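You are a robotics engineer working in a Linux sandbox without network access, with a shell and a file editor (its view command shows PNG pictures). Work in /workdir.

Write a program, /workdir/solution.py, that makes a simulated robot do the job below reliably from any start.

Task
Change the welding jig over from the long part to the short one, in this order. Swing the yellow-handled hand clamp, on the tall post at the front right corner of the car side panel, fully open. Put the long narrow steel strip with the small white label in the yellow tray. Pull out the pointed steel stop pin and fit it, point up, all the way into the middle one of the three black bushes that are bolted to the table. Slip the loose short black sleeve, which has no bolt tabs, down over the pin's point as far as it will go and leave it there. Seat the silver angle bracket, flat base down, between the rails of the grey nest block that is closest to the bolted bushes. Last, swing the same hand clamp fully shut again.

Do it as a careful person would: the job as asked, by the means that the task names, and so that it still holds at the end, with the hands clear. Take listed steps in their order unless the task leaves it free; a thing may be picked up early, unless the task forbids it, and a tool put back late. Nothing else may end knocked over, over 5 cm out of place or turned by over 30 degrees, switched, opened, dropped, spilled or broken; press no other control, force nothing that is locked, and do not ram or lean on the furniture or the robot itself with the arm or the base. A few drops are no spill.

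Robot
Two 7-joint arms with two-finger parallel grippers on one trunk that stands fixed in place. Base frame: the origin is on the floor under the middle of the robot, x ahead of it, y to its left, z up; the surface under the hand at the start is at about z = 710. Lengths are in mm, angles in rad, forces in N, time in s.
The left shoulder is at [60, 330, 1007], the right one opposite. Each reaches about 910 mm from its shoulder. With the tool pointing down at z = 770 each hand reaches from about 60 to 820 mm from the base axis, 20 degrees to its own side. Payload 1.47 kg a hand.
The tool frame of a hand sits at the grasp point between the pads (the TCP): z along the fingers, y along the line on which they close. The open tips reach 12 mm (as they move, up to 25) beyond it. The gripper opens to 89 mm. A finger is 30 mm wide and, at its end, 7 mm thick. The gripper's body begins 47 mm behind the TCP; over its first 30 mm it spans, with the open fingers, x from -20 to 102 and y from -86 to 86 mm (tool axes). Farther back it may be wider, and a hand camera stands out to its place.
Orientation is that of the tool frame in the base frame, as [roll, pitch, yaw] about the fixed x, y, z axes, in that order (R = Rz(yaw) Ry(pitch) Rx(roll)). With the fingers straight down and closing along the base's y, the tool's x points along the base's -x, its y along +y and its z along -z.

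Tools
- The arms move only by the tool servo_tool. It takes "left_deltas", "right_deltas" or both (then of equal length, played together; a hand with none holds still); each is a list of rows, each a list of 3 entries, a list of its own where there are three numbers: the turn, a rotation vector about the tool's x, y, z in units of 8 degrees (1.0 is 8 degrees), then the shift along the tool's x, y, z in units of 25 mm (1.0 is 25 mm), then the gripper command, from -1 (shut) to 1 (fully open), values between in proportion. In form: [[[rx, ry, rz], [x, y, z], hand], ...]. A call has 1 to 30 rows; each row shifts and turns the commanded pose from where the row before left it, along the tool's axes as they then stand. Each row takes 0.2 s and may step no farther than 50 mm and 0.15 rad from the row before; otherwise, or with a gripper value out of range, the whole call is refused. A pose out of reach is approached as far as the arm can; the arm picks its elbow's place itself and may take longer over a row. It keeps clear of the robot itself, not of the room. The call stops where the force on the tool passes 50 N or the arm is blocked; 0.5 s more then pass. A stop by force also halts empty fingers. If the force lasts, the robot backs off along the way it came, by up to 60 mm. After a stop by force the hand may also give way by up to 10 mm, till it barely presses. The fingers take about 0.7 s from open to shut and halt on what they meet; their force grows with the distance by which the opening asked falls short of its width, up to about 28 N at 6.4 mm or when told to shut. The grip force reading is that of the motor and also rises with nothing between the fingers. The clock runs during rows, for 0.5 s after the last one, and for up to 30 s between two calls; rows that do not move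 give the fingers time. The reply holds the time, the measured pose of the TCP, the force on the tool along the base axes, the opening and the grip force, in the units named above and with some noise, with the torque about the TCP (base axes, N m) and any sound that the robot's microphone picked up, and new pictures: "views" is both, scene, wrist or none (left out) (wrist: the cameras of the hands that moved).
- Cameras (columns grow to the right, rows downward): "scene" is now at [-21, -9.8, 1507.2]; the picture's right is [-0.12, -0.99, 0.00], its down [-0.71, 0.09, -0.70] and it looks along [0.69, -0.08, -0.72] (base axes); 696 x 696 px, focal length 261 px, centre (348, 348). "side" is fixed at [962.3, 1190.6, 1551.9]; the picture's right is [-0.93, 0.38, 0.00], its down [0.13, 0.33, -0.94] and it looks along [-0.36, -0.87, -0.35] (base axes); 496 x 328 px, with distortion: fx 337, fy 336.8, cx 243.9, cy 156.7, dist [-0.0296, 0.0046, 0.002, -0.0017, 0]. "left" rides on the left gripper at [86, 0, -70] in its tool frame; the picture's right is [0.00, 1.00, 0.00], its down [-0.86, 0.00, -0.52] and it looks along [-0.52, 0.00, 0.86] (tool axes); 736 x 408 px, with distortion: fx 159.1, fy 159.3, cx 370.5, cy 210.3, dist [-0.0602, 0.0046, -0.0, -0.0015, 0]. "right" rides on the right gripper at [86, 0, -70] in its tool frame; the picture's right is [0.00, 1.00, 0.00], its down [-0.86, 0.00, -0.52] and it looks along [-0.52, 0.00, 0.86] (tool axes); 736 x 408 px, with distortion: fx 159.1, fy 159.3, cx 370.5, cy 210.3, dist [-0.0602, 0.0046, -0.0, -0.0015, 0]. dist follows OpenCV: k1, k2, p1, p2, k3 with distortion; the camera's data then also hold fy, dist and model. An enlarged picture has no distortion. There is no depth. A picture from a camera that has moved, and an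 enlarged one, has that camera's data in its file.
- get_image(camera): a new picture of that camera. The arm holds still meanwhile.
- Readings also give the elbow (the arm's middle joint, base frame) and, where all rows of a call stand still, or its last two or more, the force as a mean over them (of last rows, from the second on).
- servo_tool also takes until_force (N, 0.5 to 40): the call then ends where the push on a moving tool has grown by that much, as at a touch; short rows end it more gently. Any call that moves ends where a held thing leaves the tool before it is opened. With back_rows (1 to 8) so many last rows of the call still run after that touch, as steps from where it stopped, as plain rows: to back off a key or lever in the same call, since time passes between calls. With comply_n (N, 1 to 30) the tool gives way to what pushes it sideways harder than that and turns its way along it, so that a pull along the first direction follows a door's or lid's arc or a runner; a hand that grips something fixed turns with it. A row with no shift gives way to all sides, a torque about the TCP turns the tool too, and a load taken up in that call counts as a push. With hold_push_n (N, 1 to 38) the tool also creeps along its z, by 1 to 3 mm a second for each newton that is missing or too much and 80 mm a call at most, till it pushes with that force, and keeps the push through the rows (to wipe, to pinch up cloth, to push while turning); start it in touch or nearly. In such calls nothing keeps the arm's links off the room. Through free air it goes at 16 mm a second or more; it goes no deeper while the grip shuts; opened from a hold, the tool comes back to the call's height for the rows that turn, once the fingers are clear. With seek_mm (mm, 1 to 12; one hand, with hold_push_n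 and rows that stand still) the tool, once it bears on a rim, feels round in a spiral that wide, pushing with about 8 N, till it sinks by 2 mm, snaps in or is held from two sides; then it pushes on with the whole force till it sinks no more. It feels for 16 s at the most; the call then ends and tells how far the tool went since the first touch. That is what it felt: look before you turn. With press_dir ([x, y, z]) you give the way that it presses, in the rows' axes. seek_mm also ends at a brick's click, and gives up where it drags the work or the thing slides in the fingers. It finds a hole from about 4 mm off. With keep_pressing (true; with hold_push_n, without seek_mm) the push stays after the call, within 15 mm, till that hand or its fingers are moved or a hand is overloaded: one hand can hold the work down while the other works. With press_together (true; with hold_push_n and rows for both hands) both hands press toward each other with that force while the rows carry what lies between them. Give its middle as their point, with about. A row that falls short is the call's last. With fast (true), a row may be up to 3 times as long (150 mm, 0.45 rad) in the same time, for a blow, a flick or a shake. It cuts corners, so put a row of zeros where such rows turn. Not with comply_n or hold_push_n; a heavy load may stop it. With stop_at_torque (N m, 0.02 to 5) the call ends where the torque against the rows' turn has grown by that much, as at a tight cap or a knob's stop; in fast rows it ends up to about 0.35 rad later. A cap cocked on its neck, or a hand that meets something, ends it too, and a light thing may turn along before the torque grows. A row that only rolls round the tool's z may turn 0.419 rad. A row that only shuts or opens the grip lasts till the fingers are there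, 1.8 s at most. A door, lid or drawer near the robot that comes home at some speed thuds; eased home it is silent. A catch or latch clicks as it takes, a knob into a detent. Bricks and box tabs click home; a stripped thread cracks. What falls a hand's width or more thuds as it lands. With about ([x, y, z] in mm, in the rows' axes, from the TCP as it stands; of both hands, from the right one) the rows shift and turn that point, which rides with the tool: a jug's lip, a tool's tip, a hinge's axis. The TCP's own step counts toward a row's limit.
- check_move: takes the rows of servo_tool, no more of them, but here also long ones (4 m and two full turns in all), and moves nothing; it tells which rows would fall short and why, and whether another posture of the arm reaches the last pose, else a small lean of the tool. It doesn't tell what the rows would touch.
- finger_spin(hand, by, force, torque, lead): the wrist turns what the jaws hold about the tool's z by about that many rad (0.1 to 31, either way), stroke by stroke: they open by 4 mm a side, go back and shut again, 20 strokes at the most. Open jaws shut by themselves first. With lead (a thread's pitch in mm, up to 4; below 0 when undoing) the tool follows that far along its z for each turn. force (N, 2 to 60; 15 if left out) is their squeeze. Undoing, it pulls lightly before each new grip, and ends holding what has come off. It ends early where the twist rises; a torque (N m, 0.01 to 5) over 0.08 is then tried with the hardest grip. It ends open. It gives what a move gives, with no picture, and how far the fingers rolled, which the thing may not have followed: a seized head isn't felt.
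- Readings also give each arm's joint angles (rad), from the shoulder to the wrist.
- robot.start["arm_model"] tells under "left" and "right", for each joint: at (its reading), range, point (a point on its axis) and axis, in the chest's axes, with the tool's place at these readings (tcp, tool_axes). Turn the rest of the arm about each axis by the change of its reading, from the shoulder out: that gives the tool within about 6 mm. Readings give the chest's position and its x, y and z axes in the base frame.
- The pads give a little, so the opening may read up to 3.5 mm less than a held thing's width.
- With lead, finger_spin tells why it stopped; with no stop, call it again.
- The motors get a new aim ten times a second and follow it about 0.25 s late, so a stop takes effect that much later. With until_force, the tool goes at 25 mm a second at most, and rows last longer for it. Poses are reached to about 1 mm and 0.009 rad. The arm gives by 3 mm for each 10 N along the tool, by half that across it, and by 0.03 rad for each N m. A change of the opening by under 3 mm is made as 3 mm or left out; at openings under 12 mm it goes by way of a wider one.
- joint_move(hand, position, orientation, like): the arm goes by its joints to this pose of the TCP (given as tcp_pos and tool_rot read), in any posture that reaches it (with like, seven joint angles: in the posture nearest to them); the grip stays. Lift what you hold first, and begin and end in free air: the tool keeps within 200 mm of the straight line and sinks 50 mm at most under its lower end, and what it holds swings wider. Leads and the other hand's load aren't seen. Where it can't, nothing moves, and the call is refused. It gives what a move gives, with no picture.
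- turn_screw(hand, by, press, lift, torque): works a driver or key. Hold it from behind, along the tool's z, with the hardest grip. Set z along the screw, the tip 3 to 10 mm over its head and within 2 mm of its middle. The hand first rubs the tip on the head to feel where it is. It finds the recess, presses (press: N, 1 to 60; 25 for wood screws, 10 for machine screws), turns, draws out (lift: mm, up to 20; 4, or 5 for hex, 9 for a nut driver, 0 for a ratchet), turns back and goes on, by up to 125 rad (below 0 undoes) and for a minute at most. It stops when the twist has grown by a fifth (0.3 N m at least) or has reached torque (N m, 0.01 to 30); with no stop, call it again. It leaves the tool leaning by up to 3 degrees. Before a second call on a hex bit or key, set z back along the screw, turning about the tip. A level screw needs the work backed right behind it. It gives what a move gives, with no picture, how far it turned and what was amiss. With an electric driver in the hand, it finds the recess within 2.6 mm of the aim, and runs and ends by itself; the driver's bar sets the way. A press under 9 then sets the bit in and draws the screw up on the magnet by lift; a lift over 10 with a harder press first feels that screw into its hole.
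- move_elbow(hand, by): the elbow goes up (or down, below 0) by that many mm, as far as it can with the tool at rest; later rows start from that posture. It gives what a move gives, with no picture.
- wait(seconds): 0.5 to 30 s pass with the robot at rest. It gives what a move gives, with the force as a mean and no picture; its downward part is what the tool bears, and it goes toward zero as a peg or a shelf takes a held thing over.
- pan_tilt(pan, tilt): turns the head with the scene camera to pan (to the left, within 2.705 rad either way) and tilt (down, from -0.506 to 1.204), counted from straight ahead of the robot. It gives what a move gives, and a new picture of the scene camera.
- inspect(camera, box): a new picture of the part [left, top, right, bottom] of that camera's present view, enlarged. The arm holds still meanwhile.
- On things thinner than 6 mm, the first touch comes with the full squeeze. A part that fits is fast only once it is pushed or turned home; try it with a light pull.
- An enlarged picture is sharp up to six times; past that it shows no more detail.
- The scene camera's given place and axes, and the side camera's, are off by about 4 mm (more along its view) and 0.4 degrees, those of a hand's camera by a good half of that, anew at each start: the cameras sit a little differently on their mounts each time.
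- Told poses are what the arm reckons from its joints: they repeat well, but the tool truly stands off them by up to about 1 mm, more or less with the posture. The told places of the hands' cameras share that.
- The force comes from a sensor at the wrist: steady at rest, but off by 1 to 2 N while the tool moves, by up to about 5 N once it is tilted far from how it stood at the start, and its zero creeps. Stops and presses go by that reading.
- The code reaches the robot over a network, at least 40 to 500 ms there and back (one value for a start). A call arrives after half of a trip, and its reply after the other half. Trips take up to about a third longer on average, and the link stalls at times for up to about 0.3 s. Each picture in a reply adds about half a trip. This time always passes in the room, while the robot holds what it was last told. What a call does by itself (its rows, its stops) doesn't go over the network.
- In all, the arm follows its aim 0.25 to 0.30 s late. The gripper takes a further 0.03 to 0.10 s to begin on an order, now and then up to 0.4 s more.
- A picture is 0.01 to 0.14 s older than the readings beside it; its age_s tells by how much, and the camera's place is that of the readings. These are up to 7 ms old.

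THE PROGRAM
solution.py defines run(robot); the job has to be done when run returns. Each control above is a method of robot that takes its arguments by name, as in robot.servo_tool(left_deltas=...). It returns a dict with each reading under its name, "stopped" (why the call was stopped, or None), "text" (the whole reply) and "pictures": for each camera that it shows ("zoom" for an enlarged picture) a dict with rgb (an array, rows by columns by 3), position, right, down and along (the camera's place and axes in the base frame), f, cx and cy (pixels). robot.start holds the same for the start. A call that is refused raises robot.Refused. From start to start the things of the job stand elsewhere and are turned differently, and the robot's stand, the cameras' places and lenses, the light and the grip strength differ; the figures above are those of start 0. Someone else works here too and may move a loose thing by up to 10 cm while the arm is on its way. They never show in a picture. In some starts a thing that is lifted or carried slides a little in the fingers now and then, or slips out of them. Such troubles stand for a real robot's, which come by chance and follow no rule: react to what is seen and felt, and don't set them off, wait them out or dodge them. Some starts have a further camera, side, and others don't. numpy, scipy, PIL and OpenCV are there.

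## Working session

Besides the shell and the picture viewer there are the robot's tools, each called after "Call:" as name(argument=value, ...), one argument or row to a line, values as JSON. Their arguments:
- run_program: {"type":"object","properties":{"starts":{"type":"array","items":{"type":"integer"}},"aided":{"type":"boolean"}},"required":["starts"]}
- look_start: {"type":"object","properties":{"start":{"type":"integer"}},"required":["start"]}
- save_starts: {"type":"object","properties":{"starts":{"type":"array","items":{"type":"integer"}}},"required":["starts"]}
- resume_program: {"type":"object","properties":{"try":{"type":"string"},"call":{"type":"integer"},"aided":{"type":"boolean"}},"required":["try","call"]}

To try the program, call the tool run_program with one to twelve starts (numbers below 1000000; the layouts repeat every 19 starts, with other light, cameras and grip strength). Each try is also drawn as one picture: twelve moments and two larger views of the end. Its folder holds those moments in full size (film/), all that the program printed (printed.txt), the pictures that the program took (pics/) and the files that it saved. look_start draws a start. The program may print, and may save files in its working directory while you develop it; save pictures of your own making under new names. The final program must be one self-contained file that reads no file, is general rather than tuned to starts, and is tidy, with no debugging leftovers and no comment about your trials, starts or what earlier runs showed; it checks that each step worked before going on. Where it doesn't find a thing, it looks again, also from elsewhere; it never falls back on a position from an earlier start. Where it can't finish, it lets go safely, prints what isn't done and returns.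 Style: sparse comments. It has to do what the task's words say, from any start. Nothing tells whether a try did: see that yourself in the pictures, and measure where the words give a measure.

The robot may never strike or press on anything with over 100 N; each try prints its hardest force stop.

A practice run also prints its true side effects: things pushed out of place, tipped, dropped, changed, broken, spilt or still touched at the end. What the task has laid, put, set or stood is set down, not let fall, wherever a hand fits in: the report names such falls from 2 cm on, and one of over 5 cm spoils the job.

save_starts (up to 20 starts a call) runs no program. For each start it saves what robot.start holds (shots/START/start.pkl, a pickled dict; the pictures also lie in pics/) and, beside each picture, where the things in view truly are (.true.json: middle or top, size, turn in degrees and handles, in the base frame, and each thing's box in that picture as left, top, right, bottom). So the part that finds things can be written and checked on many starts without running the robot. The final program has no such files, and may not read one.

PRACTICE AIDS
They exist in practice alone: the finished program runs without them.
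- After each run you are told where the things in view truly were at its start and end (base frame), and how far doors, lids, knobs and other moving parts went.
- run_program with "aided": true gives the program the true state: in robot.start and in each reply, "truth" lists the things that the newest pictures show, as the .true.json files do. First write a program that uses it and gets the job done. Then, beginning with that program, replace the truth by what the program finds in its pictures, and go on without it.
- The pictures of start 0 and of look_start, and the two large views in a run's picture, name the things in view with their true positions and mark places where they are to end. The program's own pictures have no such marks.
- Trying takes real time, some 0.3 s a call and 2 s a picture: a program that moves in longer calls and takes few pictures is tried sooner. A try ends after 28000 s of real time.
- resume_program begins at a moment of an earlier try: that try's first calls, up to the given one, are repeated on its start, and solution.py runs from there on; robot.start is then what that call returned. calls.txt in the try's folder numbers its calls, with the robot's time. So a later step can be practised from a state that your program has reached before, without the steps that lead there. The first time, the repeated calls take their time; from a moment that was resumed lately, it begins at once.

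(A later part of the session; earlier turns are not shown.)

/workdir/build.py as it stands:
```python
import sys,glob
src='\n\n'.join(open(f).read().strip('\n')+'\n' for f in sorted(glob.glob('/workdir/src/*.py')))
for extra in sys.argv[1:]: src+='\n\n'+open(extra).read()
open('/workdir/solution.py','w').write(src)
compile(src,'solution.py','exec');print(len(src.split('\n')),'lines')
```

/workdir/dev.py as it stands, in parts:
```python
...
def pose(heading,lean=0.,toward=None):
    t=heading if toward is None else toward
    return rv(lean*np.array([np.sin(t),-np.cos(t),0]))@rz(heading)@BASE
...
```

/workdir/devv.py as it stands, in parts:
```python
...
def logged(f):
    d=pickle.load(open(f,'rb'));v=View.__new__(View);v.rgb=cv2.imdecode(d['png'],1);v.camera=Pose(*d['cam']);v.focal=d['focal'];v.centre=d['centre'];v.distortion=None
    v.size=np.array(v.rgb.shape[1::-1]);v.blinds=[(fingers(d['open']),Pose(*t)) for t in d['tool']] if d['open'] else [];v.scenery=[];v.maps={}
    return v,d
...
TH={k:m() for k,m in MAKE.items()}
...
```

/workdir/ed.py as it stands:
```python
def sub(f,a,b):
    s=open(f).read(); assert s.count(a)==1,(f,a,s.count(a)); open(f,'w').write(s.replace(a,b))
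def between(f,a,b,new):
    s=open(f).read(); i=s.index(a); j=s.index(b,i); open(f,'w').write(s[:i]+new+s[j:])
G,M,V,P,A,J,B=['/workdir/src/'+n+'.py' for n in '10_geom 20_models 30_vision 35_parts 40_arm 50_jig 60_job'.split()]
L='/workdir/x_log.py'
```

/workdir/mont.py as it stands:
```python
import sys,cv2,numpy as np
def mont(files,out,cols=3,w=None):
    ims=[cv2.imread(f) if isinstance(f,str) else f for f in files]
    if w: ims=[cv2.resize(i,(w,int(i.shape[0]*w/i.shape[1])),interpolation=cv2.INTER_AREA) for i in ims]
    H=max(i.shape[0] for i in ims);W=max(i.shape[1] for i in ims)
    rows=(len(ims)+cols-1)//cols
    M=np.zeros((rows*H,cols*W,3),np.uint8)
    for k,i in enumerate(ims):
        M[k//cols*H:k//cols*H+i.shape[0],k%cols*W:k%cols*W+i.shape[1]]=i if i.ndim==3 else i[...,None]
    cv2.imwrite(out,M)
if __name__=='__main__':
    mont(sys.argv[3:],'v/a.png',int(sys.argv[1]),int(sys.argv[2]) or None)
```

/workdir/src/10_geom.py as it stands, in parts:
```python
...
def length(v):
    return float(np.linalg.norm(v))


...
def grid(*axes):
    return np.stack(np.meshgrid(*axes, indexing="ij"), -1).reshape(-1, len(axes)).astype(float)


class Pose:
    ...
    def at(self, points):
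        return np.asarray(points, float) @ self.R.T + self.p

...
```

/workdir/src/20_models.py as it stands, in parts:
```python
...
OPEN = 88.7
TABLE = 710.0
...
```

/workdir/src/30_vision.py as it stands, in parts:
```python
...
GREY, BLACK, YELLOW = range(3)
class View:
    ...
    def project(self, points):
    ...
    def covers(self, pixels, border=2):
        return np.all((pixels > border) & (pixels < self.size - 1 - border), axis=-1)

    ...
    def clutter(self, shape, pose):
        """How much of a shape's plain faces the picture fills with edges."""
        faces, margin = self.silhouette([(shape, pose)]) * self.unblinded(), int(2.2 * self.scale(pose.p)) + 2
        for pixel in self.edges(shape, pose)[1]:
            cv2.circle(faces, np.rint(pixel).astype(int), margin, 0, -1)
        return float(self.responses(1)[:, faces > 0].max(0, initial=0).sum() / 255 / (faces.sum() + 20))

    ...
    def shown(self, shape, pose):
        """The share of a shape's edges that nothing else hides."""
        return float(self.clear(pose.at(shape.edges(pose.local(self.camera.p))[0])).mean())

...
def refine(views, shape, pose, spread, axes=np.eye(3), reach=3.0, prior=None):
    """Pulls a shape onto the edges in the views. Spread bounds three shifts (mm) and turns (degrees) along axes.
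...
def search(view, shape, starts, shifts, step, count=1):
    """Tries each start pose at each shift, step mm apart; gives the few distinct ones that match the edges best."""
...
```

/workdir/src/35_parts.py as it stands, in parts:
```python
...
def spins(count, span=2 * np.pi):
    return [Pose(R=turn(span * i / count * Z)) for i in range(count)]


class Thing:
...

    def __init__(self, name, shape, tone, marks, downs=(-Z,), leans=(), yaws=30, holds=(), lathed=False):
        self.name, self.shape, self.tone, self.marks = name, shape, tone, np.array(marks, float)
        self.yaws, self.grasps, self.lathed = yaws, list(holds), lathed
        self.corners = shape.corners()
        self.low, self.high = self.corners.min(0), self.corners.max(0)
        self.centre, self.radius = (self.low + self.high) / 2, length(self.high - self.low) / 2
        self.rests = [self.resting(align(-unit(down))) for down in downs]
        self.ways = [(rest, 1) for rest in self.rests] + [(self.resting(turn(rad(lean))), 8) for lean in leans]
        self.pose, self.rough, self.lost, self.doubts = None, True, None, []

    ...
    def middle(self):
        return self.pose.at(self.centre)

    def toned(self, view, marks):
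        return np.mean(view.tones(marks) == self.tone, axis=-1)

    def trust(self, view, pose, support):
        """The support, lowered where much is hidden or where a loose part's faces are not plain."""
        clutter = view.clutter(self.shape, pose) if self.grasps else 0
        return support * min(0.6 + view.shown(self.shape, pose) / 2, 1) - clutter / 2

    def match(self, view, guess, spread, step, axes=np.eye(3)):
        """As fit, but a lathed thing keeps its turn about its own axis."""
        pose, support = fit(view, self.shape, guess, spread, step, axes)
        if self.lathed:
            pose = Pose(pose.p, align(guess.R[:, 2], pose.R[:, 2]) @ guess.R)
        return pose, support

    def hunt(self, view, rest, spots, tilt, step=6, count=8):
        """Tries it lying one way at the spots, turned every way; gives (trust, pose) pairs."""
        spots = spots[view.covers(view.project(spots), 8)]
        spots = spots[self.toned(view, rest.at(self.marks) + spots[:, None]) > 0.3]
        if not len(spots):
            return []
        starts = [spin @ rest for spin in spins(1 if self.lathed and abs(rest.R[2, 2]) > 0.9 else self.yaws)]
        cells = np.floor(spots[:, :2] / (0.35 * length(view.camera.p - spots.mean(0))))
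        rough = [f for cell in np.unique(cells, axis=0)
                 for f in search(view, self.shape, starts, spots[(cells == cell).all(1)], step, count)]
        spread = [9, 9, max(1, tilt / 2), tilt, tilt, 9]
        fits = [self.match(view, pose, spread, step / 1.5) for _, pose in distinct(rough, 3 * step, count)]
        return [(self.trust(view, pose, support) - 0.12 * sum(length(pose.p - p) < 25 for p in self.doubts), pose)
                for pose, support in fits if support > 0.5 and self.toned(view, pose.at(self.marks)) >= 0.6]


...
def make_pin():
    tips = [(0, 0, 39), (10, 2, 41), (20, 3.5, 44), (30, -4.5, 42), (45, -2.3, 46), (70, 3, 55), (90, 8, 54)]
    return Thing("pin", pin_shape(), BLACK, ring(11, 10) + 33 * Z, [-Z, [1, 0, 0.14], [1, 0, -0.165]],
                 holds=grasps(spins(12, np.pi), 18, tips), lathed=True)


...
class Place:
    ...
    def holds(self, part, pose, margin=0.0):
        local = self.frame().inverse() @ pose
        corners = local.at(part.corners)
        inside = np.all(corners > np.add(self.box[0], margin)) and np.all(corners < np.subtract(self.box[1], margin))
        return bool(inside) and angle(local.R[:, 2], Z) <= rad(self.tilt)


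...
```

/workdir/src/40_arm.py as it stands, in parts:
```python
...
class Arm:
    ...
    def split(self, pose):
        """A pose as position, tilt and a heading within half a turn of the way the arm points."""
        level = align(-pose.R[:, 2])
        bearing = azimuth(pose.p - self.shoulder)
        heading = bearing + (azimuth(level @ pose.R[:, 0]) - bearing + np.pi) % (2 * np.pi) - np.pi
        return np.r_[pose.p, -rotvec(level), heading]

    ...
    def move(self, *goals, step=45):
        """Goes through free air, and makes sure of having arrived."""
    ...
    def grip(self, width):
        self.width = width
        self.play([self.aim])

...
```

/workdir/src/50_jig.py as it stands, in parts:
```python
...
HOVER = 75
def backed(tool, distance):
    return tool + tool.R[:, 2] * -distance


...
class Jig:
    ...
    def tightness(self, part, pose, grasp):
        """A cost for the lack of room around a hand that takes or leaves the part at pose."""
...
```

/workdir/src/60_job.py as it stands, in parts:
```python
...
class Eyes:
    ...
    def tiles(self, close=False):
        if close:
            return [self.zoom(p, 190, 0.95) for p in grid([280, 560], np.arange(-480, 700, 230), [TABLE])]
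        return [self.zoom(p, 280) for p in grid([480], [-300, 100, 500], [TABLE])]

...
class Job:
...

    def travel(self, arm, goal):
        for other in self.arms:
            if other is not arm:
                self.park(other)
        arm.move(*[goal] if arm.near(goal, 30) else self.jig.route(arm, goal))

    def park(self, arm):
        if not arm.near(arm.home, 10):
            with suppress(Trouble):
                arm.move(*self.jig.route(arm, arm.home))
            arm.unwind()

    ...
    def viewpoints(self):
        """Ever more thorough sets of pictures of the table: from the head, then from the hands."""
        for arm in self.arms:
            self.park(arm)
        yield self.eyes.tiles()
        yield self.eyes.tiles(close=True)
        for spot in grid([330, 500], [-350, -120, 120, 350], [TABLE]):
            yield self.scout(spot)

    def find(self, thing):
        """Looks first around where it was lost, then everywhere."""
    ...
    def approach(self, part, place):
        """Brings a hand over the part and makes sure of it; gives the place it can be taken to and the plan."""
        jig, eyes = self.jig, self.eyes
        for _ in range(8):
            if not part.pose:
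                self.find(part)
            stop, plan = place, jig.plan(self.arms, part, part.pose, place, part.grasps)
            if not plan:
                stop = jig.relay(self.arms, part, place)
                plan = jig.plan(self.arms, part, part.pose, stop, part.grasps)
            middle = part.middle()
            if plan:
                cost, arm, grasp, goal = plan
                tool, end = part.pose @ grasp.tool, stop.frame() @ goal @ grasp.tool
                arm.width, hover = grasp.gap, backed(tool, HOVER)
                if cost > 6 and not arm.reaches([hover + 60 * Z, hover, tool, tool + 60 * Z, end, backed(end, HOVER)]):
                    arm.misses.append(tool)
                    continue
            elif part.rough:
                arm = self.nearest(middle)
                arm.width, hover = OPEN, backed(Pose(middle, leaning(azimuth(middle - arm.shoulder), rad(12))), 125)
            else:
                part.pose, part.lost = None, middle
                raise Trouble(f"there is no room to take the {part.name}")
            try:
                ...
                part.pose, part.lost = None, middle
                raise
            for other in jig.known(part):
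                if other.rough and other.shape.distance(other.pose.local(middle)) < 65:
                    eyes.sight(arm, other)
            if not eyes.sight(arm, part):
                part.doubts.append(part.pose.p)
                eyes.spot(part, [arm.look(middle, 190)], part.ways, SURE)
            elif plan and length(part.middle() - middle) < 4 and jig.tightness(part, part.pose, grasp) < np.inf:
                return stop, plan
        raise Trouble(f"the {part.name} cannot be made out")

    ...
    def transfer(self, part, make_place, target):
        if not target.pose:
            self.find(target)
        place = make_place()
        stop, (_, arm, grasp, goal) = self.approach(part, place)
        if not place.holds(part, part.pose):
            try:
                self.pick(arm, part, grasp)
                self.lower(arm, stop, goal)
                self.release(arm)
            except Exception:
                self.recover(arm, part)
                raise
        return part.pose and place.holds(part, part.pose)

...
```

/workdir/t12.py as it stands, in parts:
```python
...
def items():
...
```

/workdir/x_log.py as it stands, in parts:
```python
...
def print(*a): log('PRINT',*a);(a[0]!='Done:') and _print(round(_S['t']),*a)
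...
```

View /workdir/v/a.png

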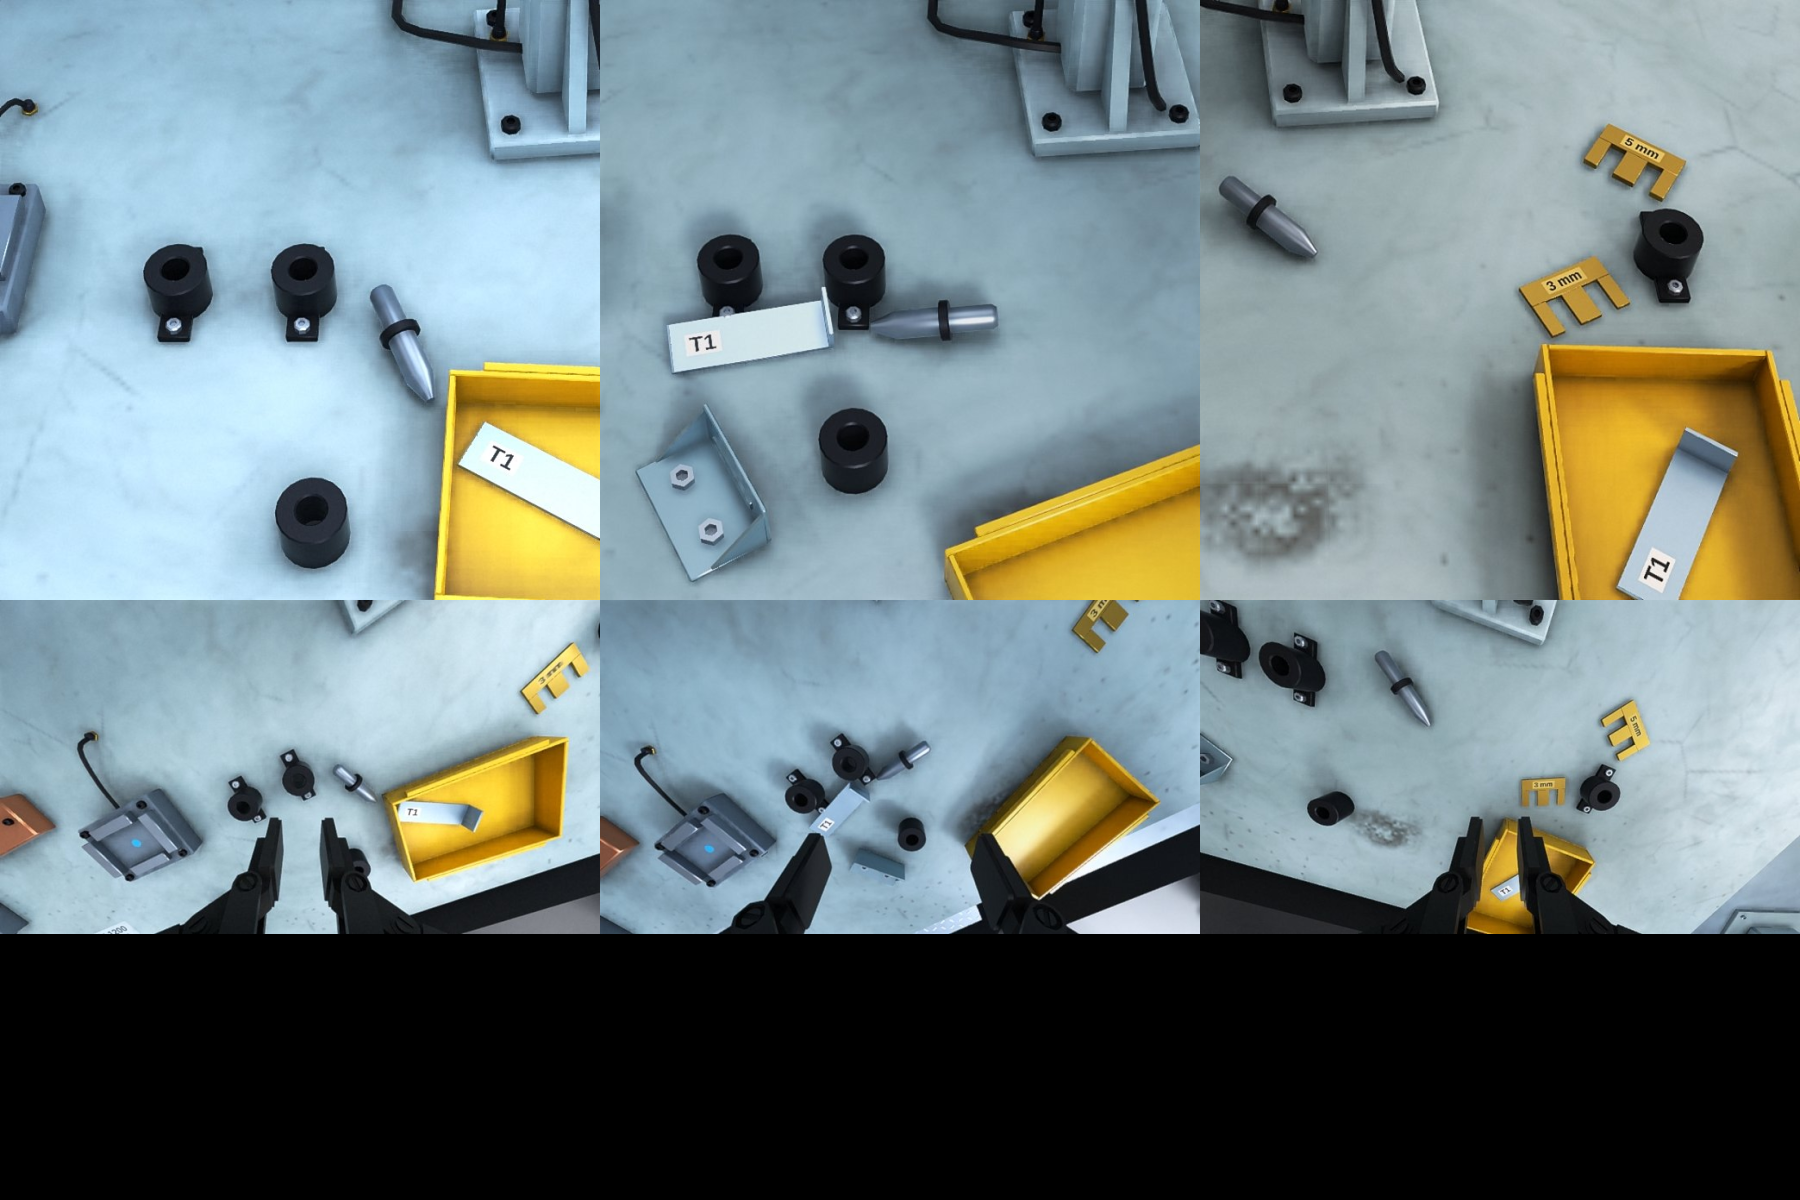

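```bash
cd /workdir && cat > t15.py <<'EOF'
from devv import *
for f in ['024_start9/015_spot_pin','024_start4/020_spot_pin','024_start10/019_spot_pin','024_start9/016_spot_pin','024_start4/021_spot_pin','024_start10/020_spot_pin']:
    v,d=logged('runs/'+f+'.pkl');pin=make_pin()
    c={'9':[486,35],'4':[543,-1],'0':[553,-16]}[f.split('/')[0][-1]]
    spots=grid(np.arange(-30,31,6)+c[0],np.arange(-30,31,6)+c[1],[TABLE])
    rest=pin.rests[1]
    t=pin.toned(v,rest.at(pin.marks)+spots[:,None]);print(f,'prefilter',spots[t>.3][:,:2].tolist())
    r=search(v,pin.shape,[s@rest for s in spins(30)],spots,6,3)
    for sc,p in r:
        q,s=pin.match(v,p,[9,9,1,1,1,9],4);print('   ',round(sc,2),p.at(pin.centre),round(s,2),q.at(pin.centre),'tone',pin.toned(v,q.at(pin.marks)),'trust',round(pin.trust(v,q,s),2))
EOF
python3 t15.py
```

```text
024_start9/015_spot_pin prefilter [[492.0, 35.0], [498.0, 35.0]]
    0.89 [486.   35.  722.3] 0.77 [484.4  35.6 722.2] tone 0.7 trust 0.42
    0.78 [492.   41.  722.3] 0.48 [493.4  41.  722.5] tone 0.5 trust 0.13
    0.56 [480.   35.  722.3] 0.25 [485.7  34.1 722.3] tone 0.7 trust 0.01
024_start4/020_spot_pin prefilter [[561.0, 29.0], [567.0, 29.0], [573.0, 29.0]]
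    0.88 [543.   -1.  722.3] 0.82 [542.8  -2.3 723.1] tone 1.0 trust 0.52
    0.65 [543.  -13.  722.3] 0.35 [543.5 -12.7 722.3] tone 0.5 trust 0.05
    0.65 [543.   29.  722.3] 0.36 [539.5  28.4 722.7] tone 0.2 trust 0.1
024_start10/019_spot_pin prefilter [[541.0, -10.0], [547.0, -4.0], [553.0, -22.0], [553.0, -16.0], [553.0, -10.0], [553.0, -4.0], [559.0, -16.0], [565.0, -22.0], [565.0, -16.0], [565.0, -10.0], [565.0, -4.0], [571.0, -4.0]]
    0.81 [553.  -22.  722.3] 0.76 [554.5 -19.7 721.3] tone 0.9 trust 0.47
    0.72 [559.  -10.  722.3] 0.45 [561.  -11.1 722. ] tone 0.7 trust 0.18
    0.55 [547.  -16.  722.3] 0.41 [546.3 -14.8 722.1] tone 0.7 trust 0.22
024_start9/016_spot_pin prefilter [[492.0, 29.0], [492.0, 35.0], [492.0, 41.0], [492.0, 47.0], [492.0, 53.0], [498.0, 41.0]]
    0.78 [486.   35.  722.3] 0.73 [485.2  35.2 721.5] tone 0.7 trust 0.34
    0.63 [498.   41.  722.3] 0.47 [496.3  41.6 722.5] tone 0.7 trust 0.11
    0.47 [492.   35.  722.3] 0.37 [494.9  40.6 721.9] tone 0.8 trust 0.05
024_start4/021_spot_pin prefilter [[555.0, -13.0], [555.0, -1.0], [555.0, 17.0], [555.0, 23.0], [555.0, 29.0], [561.0, -1.0], [573.0, 29.0]]
    0.68 [543.   -1.  722.3] 0.74 [544.   -1.5 722.2] tone 0.9 trust 0.33
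    0.65 [543.  -13.  722.3] 0.56 [543.  -12.5 722.6] tone 1.0 trust 0.16
    0.57 [555.   29.  722.3] 0.46 [553.7  31.5 722.1] tone 0.7 trust 0.31
024_start10/020_spot_pin prefilter [[565.0, -4.0], [565.0, 2.0], [571.0, -22.0], [571.0, -10.0], [571.0, -4.0]]
    0.81 [553.  -16.  722.3] 0.77 [553.  -15.9 721.1] tone 0.8 trust 0.43
    0.67 [559.  -10.  722.3] 0.45 [560.6  -9.6 722.7] tone 0.4 trust 0.13
    0.56 [547.  -16.  722.3] 0.47 [548.5 -14.6 722.6] tone 0.4 trust 0.2
```

```bash
cd /workdir && python3 - <<'EOF'
from ed import *
sub(P,'''        spots = spots[view.covers(view.project(spots), 8)]
        spots = spots[self.toned(view, rest.at(self.marks) + spots[:, None]) > 0.3]
        if not len(spots):
            return []
        starts = [spin @ rest for spin in spins(1 if self.lathed and abs(rest.R[2, 2]) > 0.9 else self.yaws)]
''','''        starts = [spin @ rest for spin in spins(1 if self.lathed and abs(rest.R[2, 2]) > 0.9 else self.yaws)]
        spots = spots[view.covers(view.project(spots), 8)]
        tones = [self.toned(view, start.at(self.marks) + spots[:, None]) for start in starts[::3 if self.lathed else None]]
        spots = spots[np.max(tones if self.lathed else tones[:1], axis=0) > 0.3]
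        if not len(spots):
            return []
''')
EOF
cat > t15.py <<'EOF'
from devv import *
import sys
for st,c in {'9':[486,35],'4':[543,-1],'10':[553,-16]}.items():
  for f in sorted(glob.glob(f'runs/024_start{st}/*spot_pin.pkl'))[:10]:
    v,d=logged(f);jig=Jig();pin=jig.pin
    v.scenery=[(TH[n].shape,Pose(a,b)) for n,a,b in d['known'] if n!='pin']
    out=[];t0=time.time()
    for rest,tilt in pin.ways:
        for tr,p in pin.hunt(v,rest,grid(np.arange(150,720,6),np.arange(-650,850,6),[TABLE]),1):
            s=refine([v],pin.shape,p,[1e-3]*6,reach=.7)[1]
            g=np.mean(v.tones(p.at(grid([0],[0],[8,16,22,48,56,64])))==GREY)
            out.append((round(s,2),round(v.clutter(pin.shape,p),2),round(g,1),round(v.shown(pin.shape,p),1),round(length(p.at(pin.centre)[:2]-c))))
    print(f[5:],round(time.time()-t0,1),sorted([tuple(float(x) for x in o) for o in out])[::-1][:4])
EOF
python3 t15.py
```

```text
024_start9/015_spot_pin.pkl 1.7 [(0.77, 0.7, 1.0, 1.0, 2.0), (0.66, 0.7, 0.8, 1.0, 4.0), (0.51, 0.63, 1.0, 1.0, 13.0)]
024_start9/016_spot_pin.pkl 2.6 [(0.73, 0.79, 1.0, 1.0, 1.0), (0.61, 0.78, 1.0, 1.0, 14.0)]
024_start9/017_spot_pin.pkl 2.0 [(0.57, 0.1, 0.2, 0.2, 402.0), (0.53, 0.21, 0.5, 0.4, 520.0), (0.53, 0.09, 0.5, 0.5, 528.0)]
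024_start9/018_spot_pin.pkl 2.2 []
024_start9/019_spot_pin.pkl 2.7 [(0.7, 0.59, 1.0, 0.8, 3.0), (0.57, 0.65, 1.0, 0.7, 14.0), (0.53, 0.11, 0.2, 0.2, 259.0), (0.52, 0.14, 0.5, 0.6, 289.0)]
024_start9/020_spot_pin.pkl 2.3 [(0.86, 0.51, 1.0, 0.4, 2.0), (0.64, 0.49, 1.0, 0.4, 1.0), (0.63, 0.16, 0.0, 0.2, 347.0), (0.62, 0.49, 1.0, 0.4, 13.0)]
024_start9/021_spot_pin.pkl 2.7 [(0.78, 0.83, 1.0, 0.8, 2.0), (0.64, 0.78, 1.0, 0.8, 12.0), (0.6, 0.6, 1.0, 0.9, 15.0), (0.59, 0.83, 1.0, 0.8, 5.0)]
024_start9/022_spot_pin.pkl 2.8 [(0.73, 0.19, 0.0, 0.2, 167.0), (0.66, 0.71, 1.0, 1.0, 7.0), (0.65, 0.71, 1.0, 1.0, 4.0)]
024_start9/023_spot_pin.pkl 2.8 [(0.65, 0.4, 0.2, 0.3, 130.0), (0.63, 0.8, 1.0, 1.0, 1.0), (0.6, 0.42, 0.3, 0.3, 143.0), (0.51, 0.76, 1.0, 1.0, 14.0)]
024_start9/024_spot_pin.pkl 3.1 [(0.71, 0.6, 1.0, 1.0, 2.0), (0.56, 0.13, 0.0, 0.2, 266.0), (0.52, 0.61, 0.8, 1.0, 14.0), (0.52, 0.56, 0.8, 1.0, 13.0)]
024_start4/020_spot_pin.pkl 1.6 [(0.82, 0.61, 1.0, 1.0, 1.0)]
024_start4/021_spot_pin.pkl 2.9 [(0.75, 0.81, 1.0, 1.0, 1.0), (0.63, 0.28, 0.5, 0.4, 81.0), (0.6, 0.21, 0.5, 0.8, 35.0), (0.56, 0.8, 1.0, 1.0, 12.0)]
024_start4/022_spot_pin.pkl 1.9 [(0.55, 0.18, 0.0, 0.3, 410.0)]
024_start4/023_spot_pin.pkl 2.4 [(0.56, 0.21, 0.0, 0.2, 325.0), (0.54, 0.09, 0.5, 0.6, 352.0)]
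024_start4/024_spot_pin.pkl 2.5 []
024_start4/025_spot_pin.pkl 2.2 [(0.58, 0.08, 0.0, 0.3, 388.0)]
024_start4/026_spot_pin.pkl 2.6 [(0.76, 0.57, 0.5, 1.0, 2.0), (0.75, 0.64, 0.7, 1.0, 15.0), (0.69, 0.58, 0.7, 0.9, 13.0), (0.66, 0.46, 0.5, 0.2, 126.0)]
024_start4/027_spot_pin.pkl 3.0 [(0.74, 0.71, 1.0, 1.0, 1.0), (0.65, 0.72, 1.0, 1.0, 14.0), (0.57, 0.07, 0.0, 0.3, 224.0)]
024_start4/030_spot_pin.pkl 3.1 [(0.94, 0.0, 0.0, 0.1, 288.0), (0.86, 0.28, 0.0, 0.1, 249.0)]
024_start4/031_spot_pin.pkl 2.1 [(0.95, 0.21, 0.0, 0.1, 517.0), (0.85, 0.08, 0.0, 0.2, 524.0), (0.84, 0.31, 0.0, 0.1, 510.0), (0.6, 0.03, 0.0, 0.3, 545.0)]
024_start10/019_spot_pin.pkl 1.9 [(0.76, 0.58, 1.0, 1.0, 4.0), (0.64, 0.6, 1.0, 1.0, 5.0)]
024_start10/020_spot_pin.pkl 3.2 [(0.64, 0.69, 1.0, 1.0, 2.0), (0.62, 0.75, 1.0, 1.0, 3.0), (0.6, 0.05, 0.0, 0.2, 198.0), (0.56, 0.58, 1.0, 1.0, 4.0)]
024_start10/021_spot_pin.pkl 2.2 [(0.66, 0.46, 0.5, 0.2, 417.0), (0.56, 0.03, 0.5, 0.6, 508.0), (0.55, 0.17, 0.0, 0.3, 409.0), (0.54, 0.25, 0.5, 0.6, 523.0)]
024_start10/022_spot_pin.pkl 1.7 []
024_start10/023_spot_pin.pkl 1.7 [(0.92, 0.03, 0.0, 0.1, 200.0)]
024_start10/024_spot_pin.pkl 2.1 []
024_start10/025_spot_pin.pkl 2.4 []
024_start10/026_spot_pin.pkl 2.8 []
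024_start10/027_spot_pin.pkl 2.3 [(0.64, 0.14, 0.0, 0.4, 427.0), (0.64, 0.13, 0.0, 0.4, 426.0)]
024_start10/028_spot_pin.pkl 3.0 [(0.84, 0.72, 1.0, 0.9, 2.0), (0.67, 0.6, 0.8, 0.9, 8.0), (0.66, 0.68, 1.0, 0.8, 11.0), (0.61, 0.7, 0.7, 1.0, 8.0)]
```

```bash
cd /workdir && python3 - <<'EOF'
from ed import *
sub(P,'''        tones = [self.toned(view, start.at(self.marks) + spots[:, None]) for start in starts[::3 if self.lathed else None]]
        spots = spots[np.max(tones if self.lathed else tones[:1], axis=0) > 0.3]
''','''        turned = starts[::3] if self.lathed else [rest]
        spots = spots[np.max([self.toned(view, pose.at(self.marks) + spots[:, None]) for pose in turned], axis=0) > 0.3]
''')
sub(P,'''yaws=30, holds=(), lathed=False):''','''yaws=30, holds=(), lathed=False, shiny=False):''')
sub(P,'''        self.yaws, self.grasps, self.lathed = yaws, list(holds), lathed
''','''        self.yaws, self.grasps, self.lathed, self.shiny = yaws, list(holds), lathed, shiny
''')
sub(P,'''        clutter = view.clutter(self.shape, pose) if self.grasps else 0
        return support * min(0.6 + view.shown(self.shape, pose) / 2, 1) - clutter / 2
''','''        clutter = view.clutter(self.shape, pose) if self.grasps and not self.shiny else 0
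        shown = view.shown(self.shape, pose)
        return support * min(0.6 + shown / 2, 2 * shown, 1) - clutter / 2
''')
sub(P,'''18, tips), lathed=True)''','''18, tips), lathed=True, shiny=True)''')
sub(B,'''    def travel(self, arm, goal):
        for other in self.arms:
            if other is not arm:
                self.park(other)
        arm.move(''','''    def travel(self, arm, goal):
        self.make_way(arm)
        arm.move(''')
sub(B,'''    def park(self, arm):
''','''    def make_way(self, arm=None):
        for other in self.arms:
            if other is not arm:
                self.park(other)

    def park(self, arm):
''')
sub(B,'''        for arm in self.arms:
            self.park(arm)
        yield self.eyes.tiles()''','''        self.make_way()
        yield self.eyes.tiles()''')
sub(B,'''        for other in self.arms:
            self.park(other)
        arm.grip(OPEN)''','''        self.make_way()
        arm.grip(OPEN)''')
sub(B,'''        """Brings a hand over the part and makes sure of it; gives the place it can be taken to and the plan."""''',
'''        """Brings a hand over the part and makes sure of it; gives where to take it and how, or None if it is in place."""''')
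sub(B,'''                self.find(part)
            stop, plan = place,''','''                self.find(part)
            if not part.rough and place.holds(part, part.pose):
                return None
            stop, plan = place,''')
sub(B,'''                arm.width, hover = grasp.gap, backed(tool, HOVER)
                if cost > 6''','''                arm.width, hover = grasp.gap, backed(tool, HOVER)
                self.make_way(arm)
                if cost > 6''')
sub(B,'''            elif plan and length(part.middle() - middle) < 4 and jig.tightness(part, part.pose, grasp) < np.inf:
                return stop, plan
''','''            elif plan and length(part.middle() - middle) < 4 and not place.holds(part, part.pose):
                if jig.tightness(part, part.pose, grasp) < np.inf:
                    return stop, plan
''')
sub(B,'''        stop, (_, arm, grasp, goal) = self.approach(part, place)
        if not place.holds(part, part.pose):
            try:
''','''        way = self.approach(part, place)
        if way:
            stop, (_, arm, grasp, goal) = way
            try:
''')
EOF
sed -n '/def approach/,/def pick/p' src/60_job.py; awk '/DROPPED strip/,/FAILED put|DROPPED pin/' runs/024_start4/log.txt | cut -c1-200 | head -24;  awk '/DROPPED bracket/,0' runs/024_start14/log.txt | cut -c1-200 | head -24
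```

```text
    def approach(self, part, place):
        """Brings a hand over the part and makes sure of it; gives where to take it and how, or None if it is in place."""
        jig, eyes = self.jig, self.eyes
        for _ in range(8):
            if not part.pose:
                self.find(part)
            if not part.rough and place.holds(part, part.pose):
                return None
            stop, plan = place, jig.plan(self.arms, part, part.pose, place, part.grasps)
            if not plan:
                stop = jig.relay(self.arms, part, place)
                plan = jig.plan(self.arms, part, part.pose, stop, part.grasps)
            middle = part.middle()
            if plan:
                cost, arm, grasp, goal = plan
                tool, end = part.pose @ grasp.tool, stop.frame() @ goal @ grasp.tool
                arm.width, hover = grasp.gap, backed(tool, HOVER)
                self.make_way(arm)
                if cost > 6 and not arm.reaches([hover + 60 * Z, hover, tool, tool + 60 * Z, end, backed(end, HOVER)]):
                    arm.misses.append(tool)
                    continue
            elif part.rough:
                arm = self.nearest(middle)
                arm.width, hover = OPEN, backed(Pose(middle, leaning(azimuth(middle - arm.shoulder), rad(12))), 125)
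            else:
                part.pose, part.lost = None, middle
                raise Trouble(f"there is no room to take the {part.name}")
            try:
                self.travel(arm, hover)
            except Trouble:
                arm.misses.append(backed(hover, -HOVER))
                part.pose, part.lost = None, middle
                raise
            for other in jig.known(part):
                if other.rough and other.shape.distance(other.pose.local(middle)) < 65:
                    eyes.sight(arm, other)
            if not eyes.sight(arm, part):
                part.doubts.append(part.pose.p)
                eyes.spot(part, [arm.look(middle, 190)], part.ways, SURE)
            elif plan and length(part.middle() - middle) < 4 and not place.holds(part, part.pose):
                if jig.tightness(part, part.pose, grasp) < np.inf:
                    return stop, plan
        raise Trouble(f"the {part.name} cannot be made out")

    def pick(self, arm, part, grasp):
  69.4 #24 DROPPED strip [521.   13.3 809.2]
  69.4 #24 carry TROUBLE induced drop strip
  69.4 #24 lower TROUBLE induced drop strip
  70.4 #25 grip left 22 -> 21.9 p [521.   12.4 809.2] f [0.5 0.5 0.2] q [ 0.3  0.4  0.4  2.  -0.3  0.5  0.8]
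  71.6 #26 PRINT Trouble: induced drop strip
  78.7 #33 spot strip 1 True [530.4 113.3 724.8] tilt 13.3 yaw -83.0 err [-7.3  1.1 11.4] tilt 14 yaw -79.0 005_spot_strip
  78.7 #33 plan strip (2.1, 'right', 'w', 2.8, 'lean', 13, 'head', 8, '->', 0, 52)
 110.7 #36 sight bracket True [0.76, 0.78] d [-2.8 -0.7  0.5] [420.9 133.2 710. ] tilt 0.0 yaw -150.5 err [-1.   0.1 -0. ] tilt 0 yaw -150.0 006_bracket
 110.7 #37 sight bush True [0.7] d [-1.2 -1.1  0.7] [579.3 130.1 709.4] tilt 0.1 yaw -0.0 err [-0.7 80.1 -0.6] 007_bush
 110.7 #38 sight bush True [0.76] d [ 0.1 -0.2  0.8] [579.4  50.3 709.5] tilt 0.0 yaw -179.8 err [-0.6  0.3 -0.5] 008_bush
 110.7 #39 sight strip True [0.56, 0.75, 0.76] d [  7.    2.4 -11.8] [536.2 114.4 712.9] tilt 13.2 yaw -78.8 err [-1.4  0.6 -0.4] tilt 14 yaw -79.0 009_strip
 110.7 #39 plan strip None
 110.7 #39 plan strip None
 110.7 #39 approach TROUBLE there is no room to take the strip
 110.7 #39 PRINT Trouble: there is no room to take the strip
 120.8 #46 spot strip 1 True [529.2 112.  724.7] tilt 13.3 yaw -83.2 err [-8.3 -0.  11.4] tilt 14 yaw -79.0 010_spot_strip
 120.8 #46 plan strip (2.1, 'right', 'w', 2.8, 'lean', 13, 'head', 8, '->', 0, 52)
 161.8 #49 sight strip True [0.56, 0.77, 0.76] d [  6.7   2.7 -11.9] [536.  114.7 712.8] tilt 13.3 yaw -78.7 err [-1.7  0.9 -0.5] tilt 14 yaw -79.0 011_strip
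 161.8 #49 plan strip None
 161.8 #49 plan strip None
 161.8 #49 approach TROUBLE there is no room to take the strip
 161.8 #49 PRINT Trouble: there is no room to take the strip
 170.7 #56 spot strip 1 True [529.4 112.  724.6] tilt 13.3 yaw -83.2 err [-8.2  0.  11.2] tilt 14 yaw -79.0 012_spot_strip
 170.7 #56 plan strip (2.1, 'right', 'w', 2.8, 'lean', 13, 'head', 8, '->', 0, 52)
 434.7 #195 DROPPED bracket [494.3 324.5 807.5]
 434.7 #195 carry TROUBLE induced drop bracket
 434.7 #195 lower TROUBLE induced drop bracket
 436.0 #196 grip left 22 -> 22.0 p [494.3 324.5 807.5] f [-0.7 -0.1  0.3] q [-0.5  0.2  0.5  2.4 -0.1  0.6  1.3]
 437.6 #197 PRINT Trouble: induced drop bracket
 442.0 #203 spot bracket 1 True [463.  319.5 734.5] tilt 89.1 yaw 87.3 err [-1.9 -1.6 -0.3] tilt 90 yaw 87.0 033_spot_bracket
 442.0 #203 plan bracket None
 442.0 #203 plan bracket None
 479.6 #205 sight bracket True [0.68, 0.7] d [ 1.   0.5 -0.2] [464.  320.1 734.4] tilt 90.0 yaw 87.3 err [-1.  -1.1 -0.7] tilt 90 yaw 87.0 034_bracket
 479.6 #205 plan bracket None
 479.6 #205 plan bracket None
 479.6 #205 approach TROUBLE there is no room to take the bracket
 479.6 #205 PRINT Trouble: there is no room to take the bracket
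 487.3 #211 spot bracket 1 True [463.  319.5 734.6] tilt 89.1 yaw 87.3 err [-2.  -1.7 -0.2] tilt 90 yaw 87.0 035_spot_bracket
 487.3 #211 plan bracket None
 487.3 #211 plan bracket None
 526.9 #213 sight bracket True [0.66, 0.71] d [1.9 1.  0.1] [464.9 320.4 734.7] tilt 89.8 yaw 87.4 err [-0.1 -0.8 -0.3] tilt 90 yaw 87.0 036_bracket
 526.9 #213 plan bracket None
 526.9 #213 plan bracket None
 526.9 #213 approach TROUBLE there is no room to take the bracket
 526.9 #213 PRINT Trouble: there is no room to take the bracket
 534.6 #219 spot bracket 1 True [463.1 319.6 734.4] tilt 89.1 yaw 87.4 err [-1.9 -1.6 -0.4] tilt 90 yaw 87.0 037_spot_bracket
 534.6 #219 plan bracket None
 534.6 #219 plan bracket None
```

```bash
cd /workdir && python3 build.py x_log.py
```

```text
1516 lines
```

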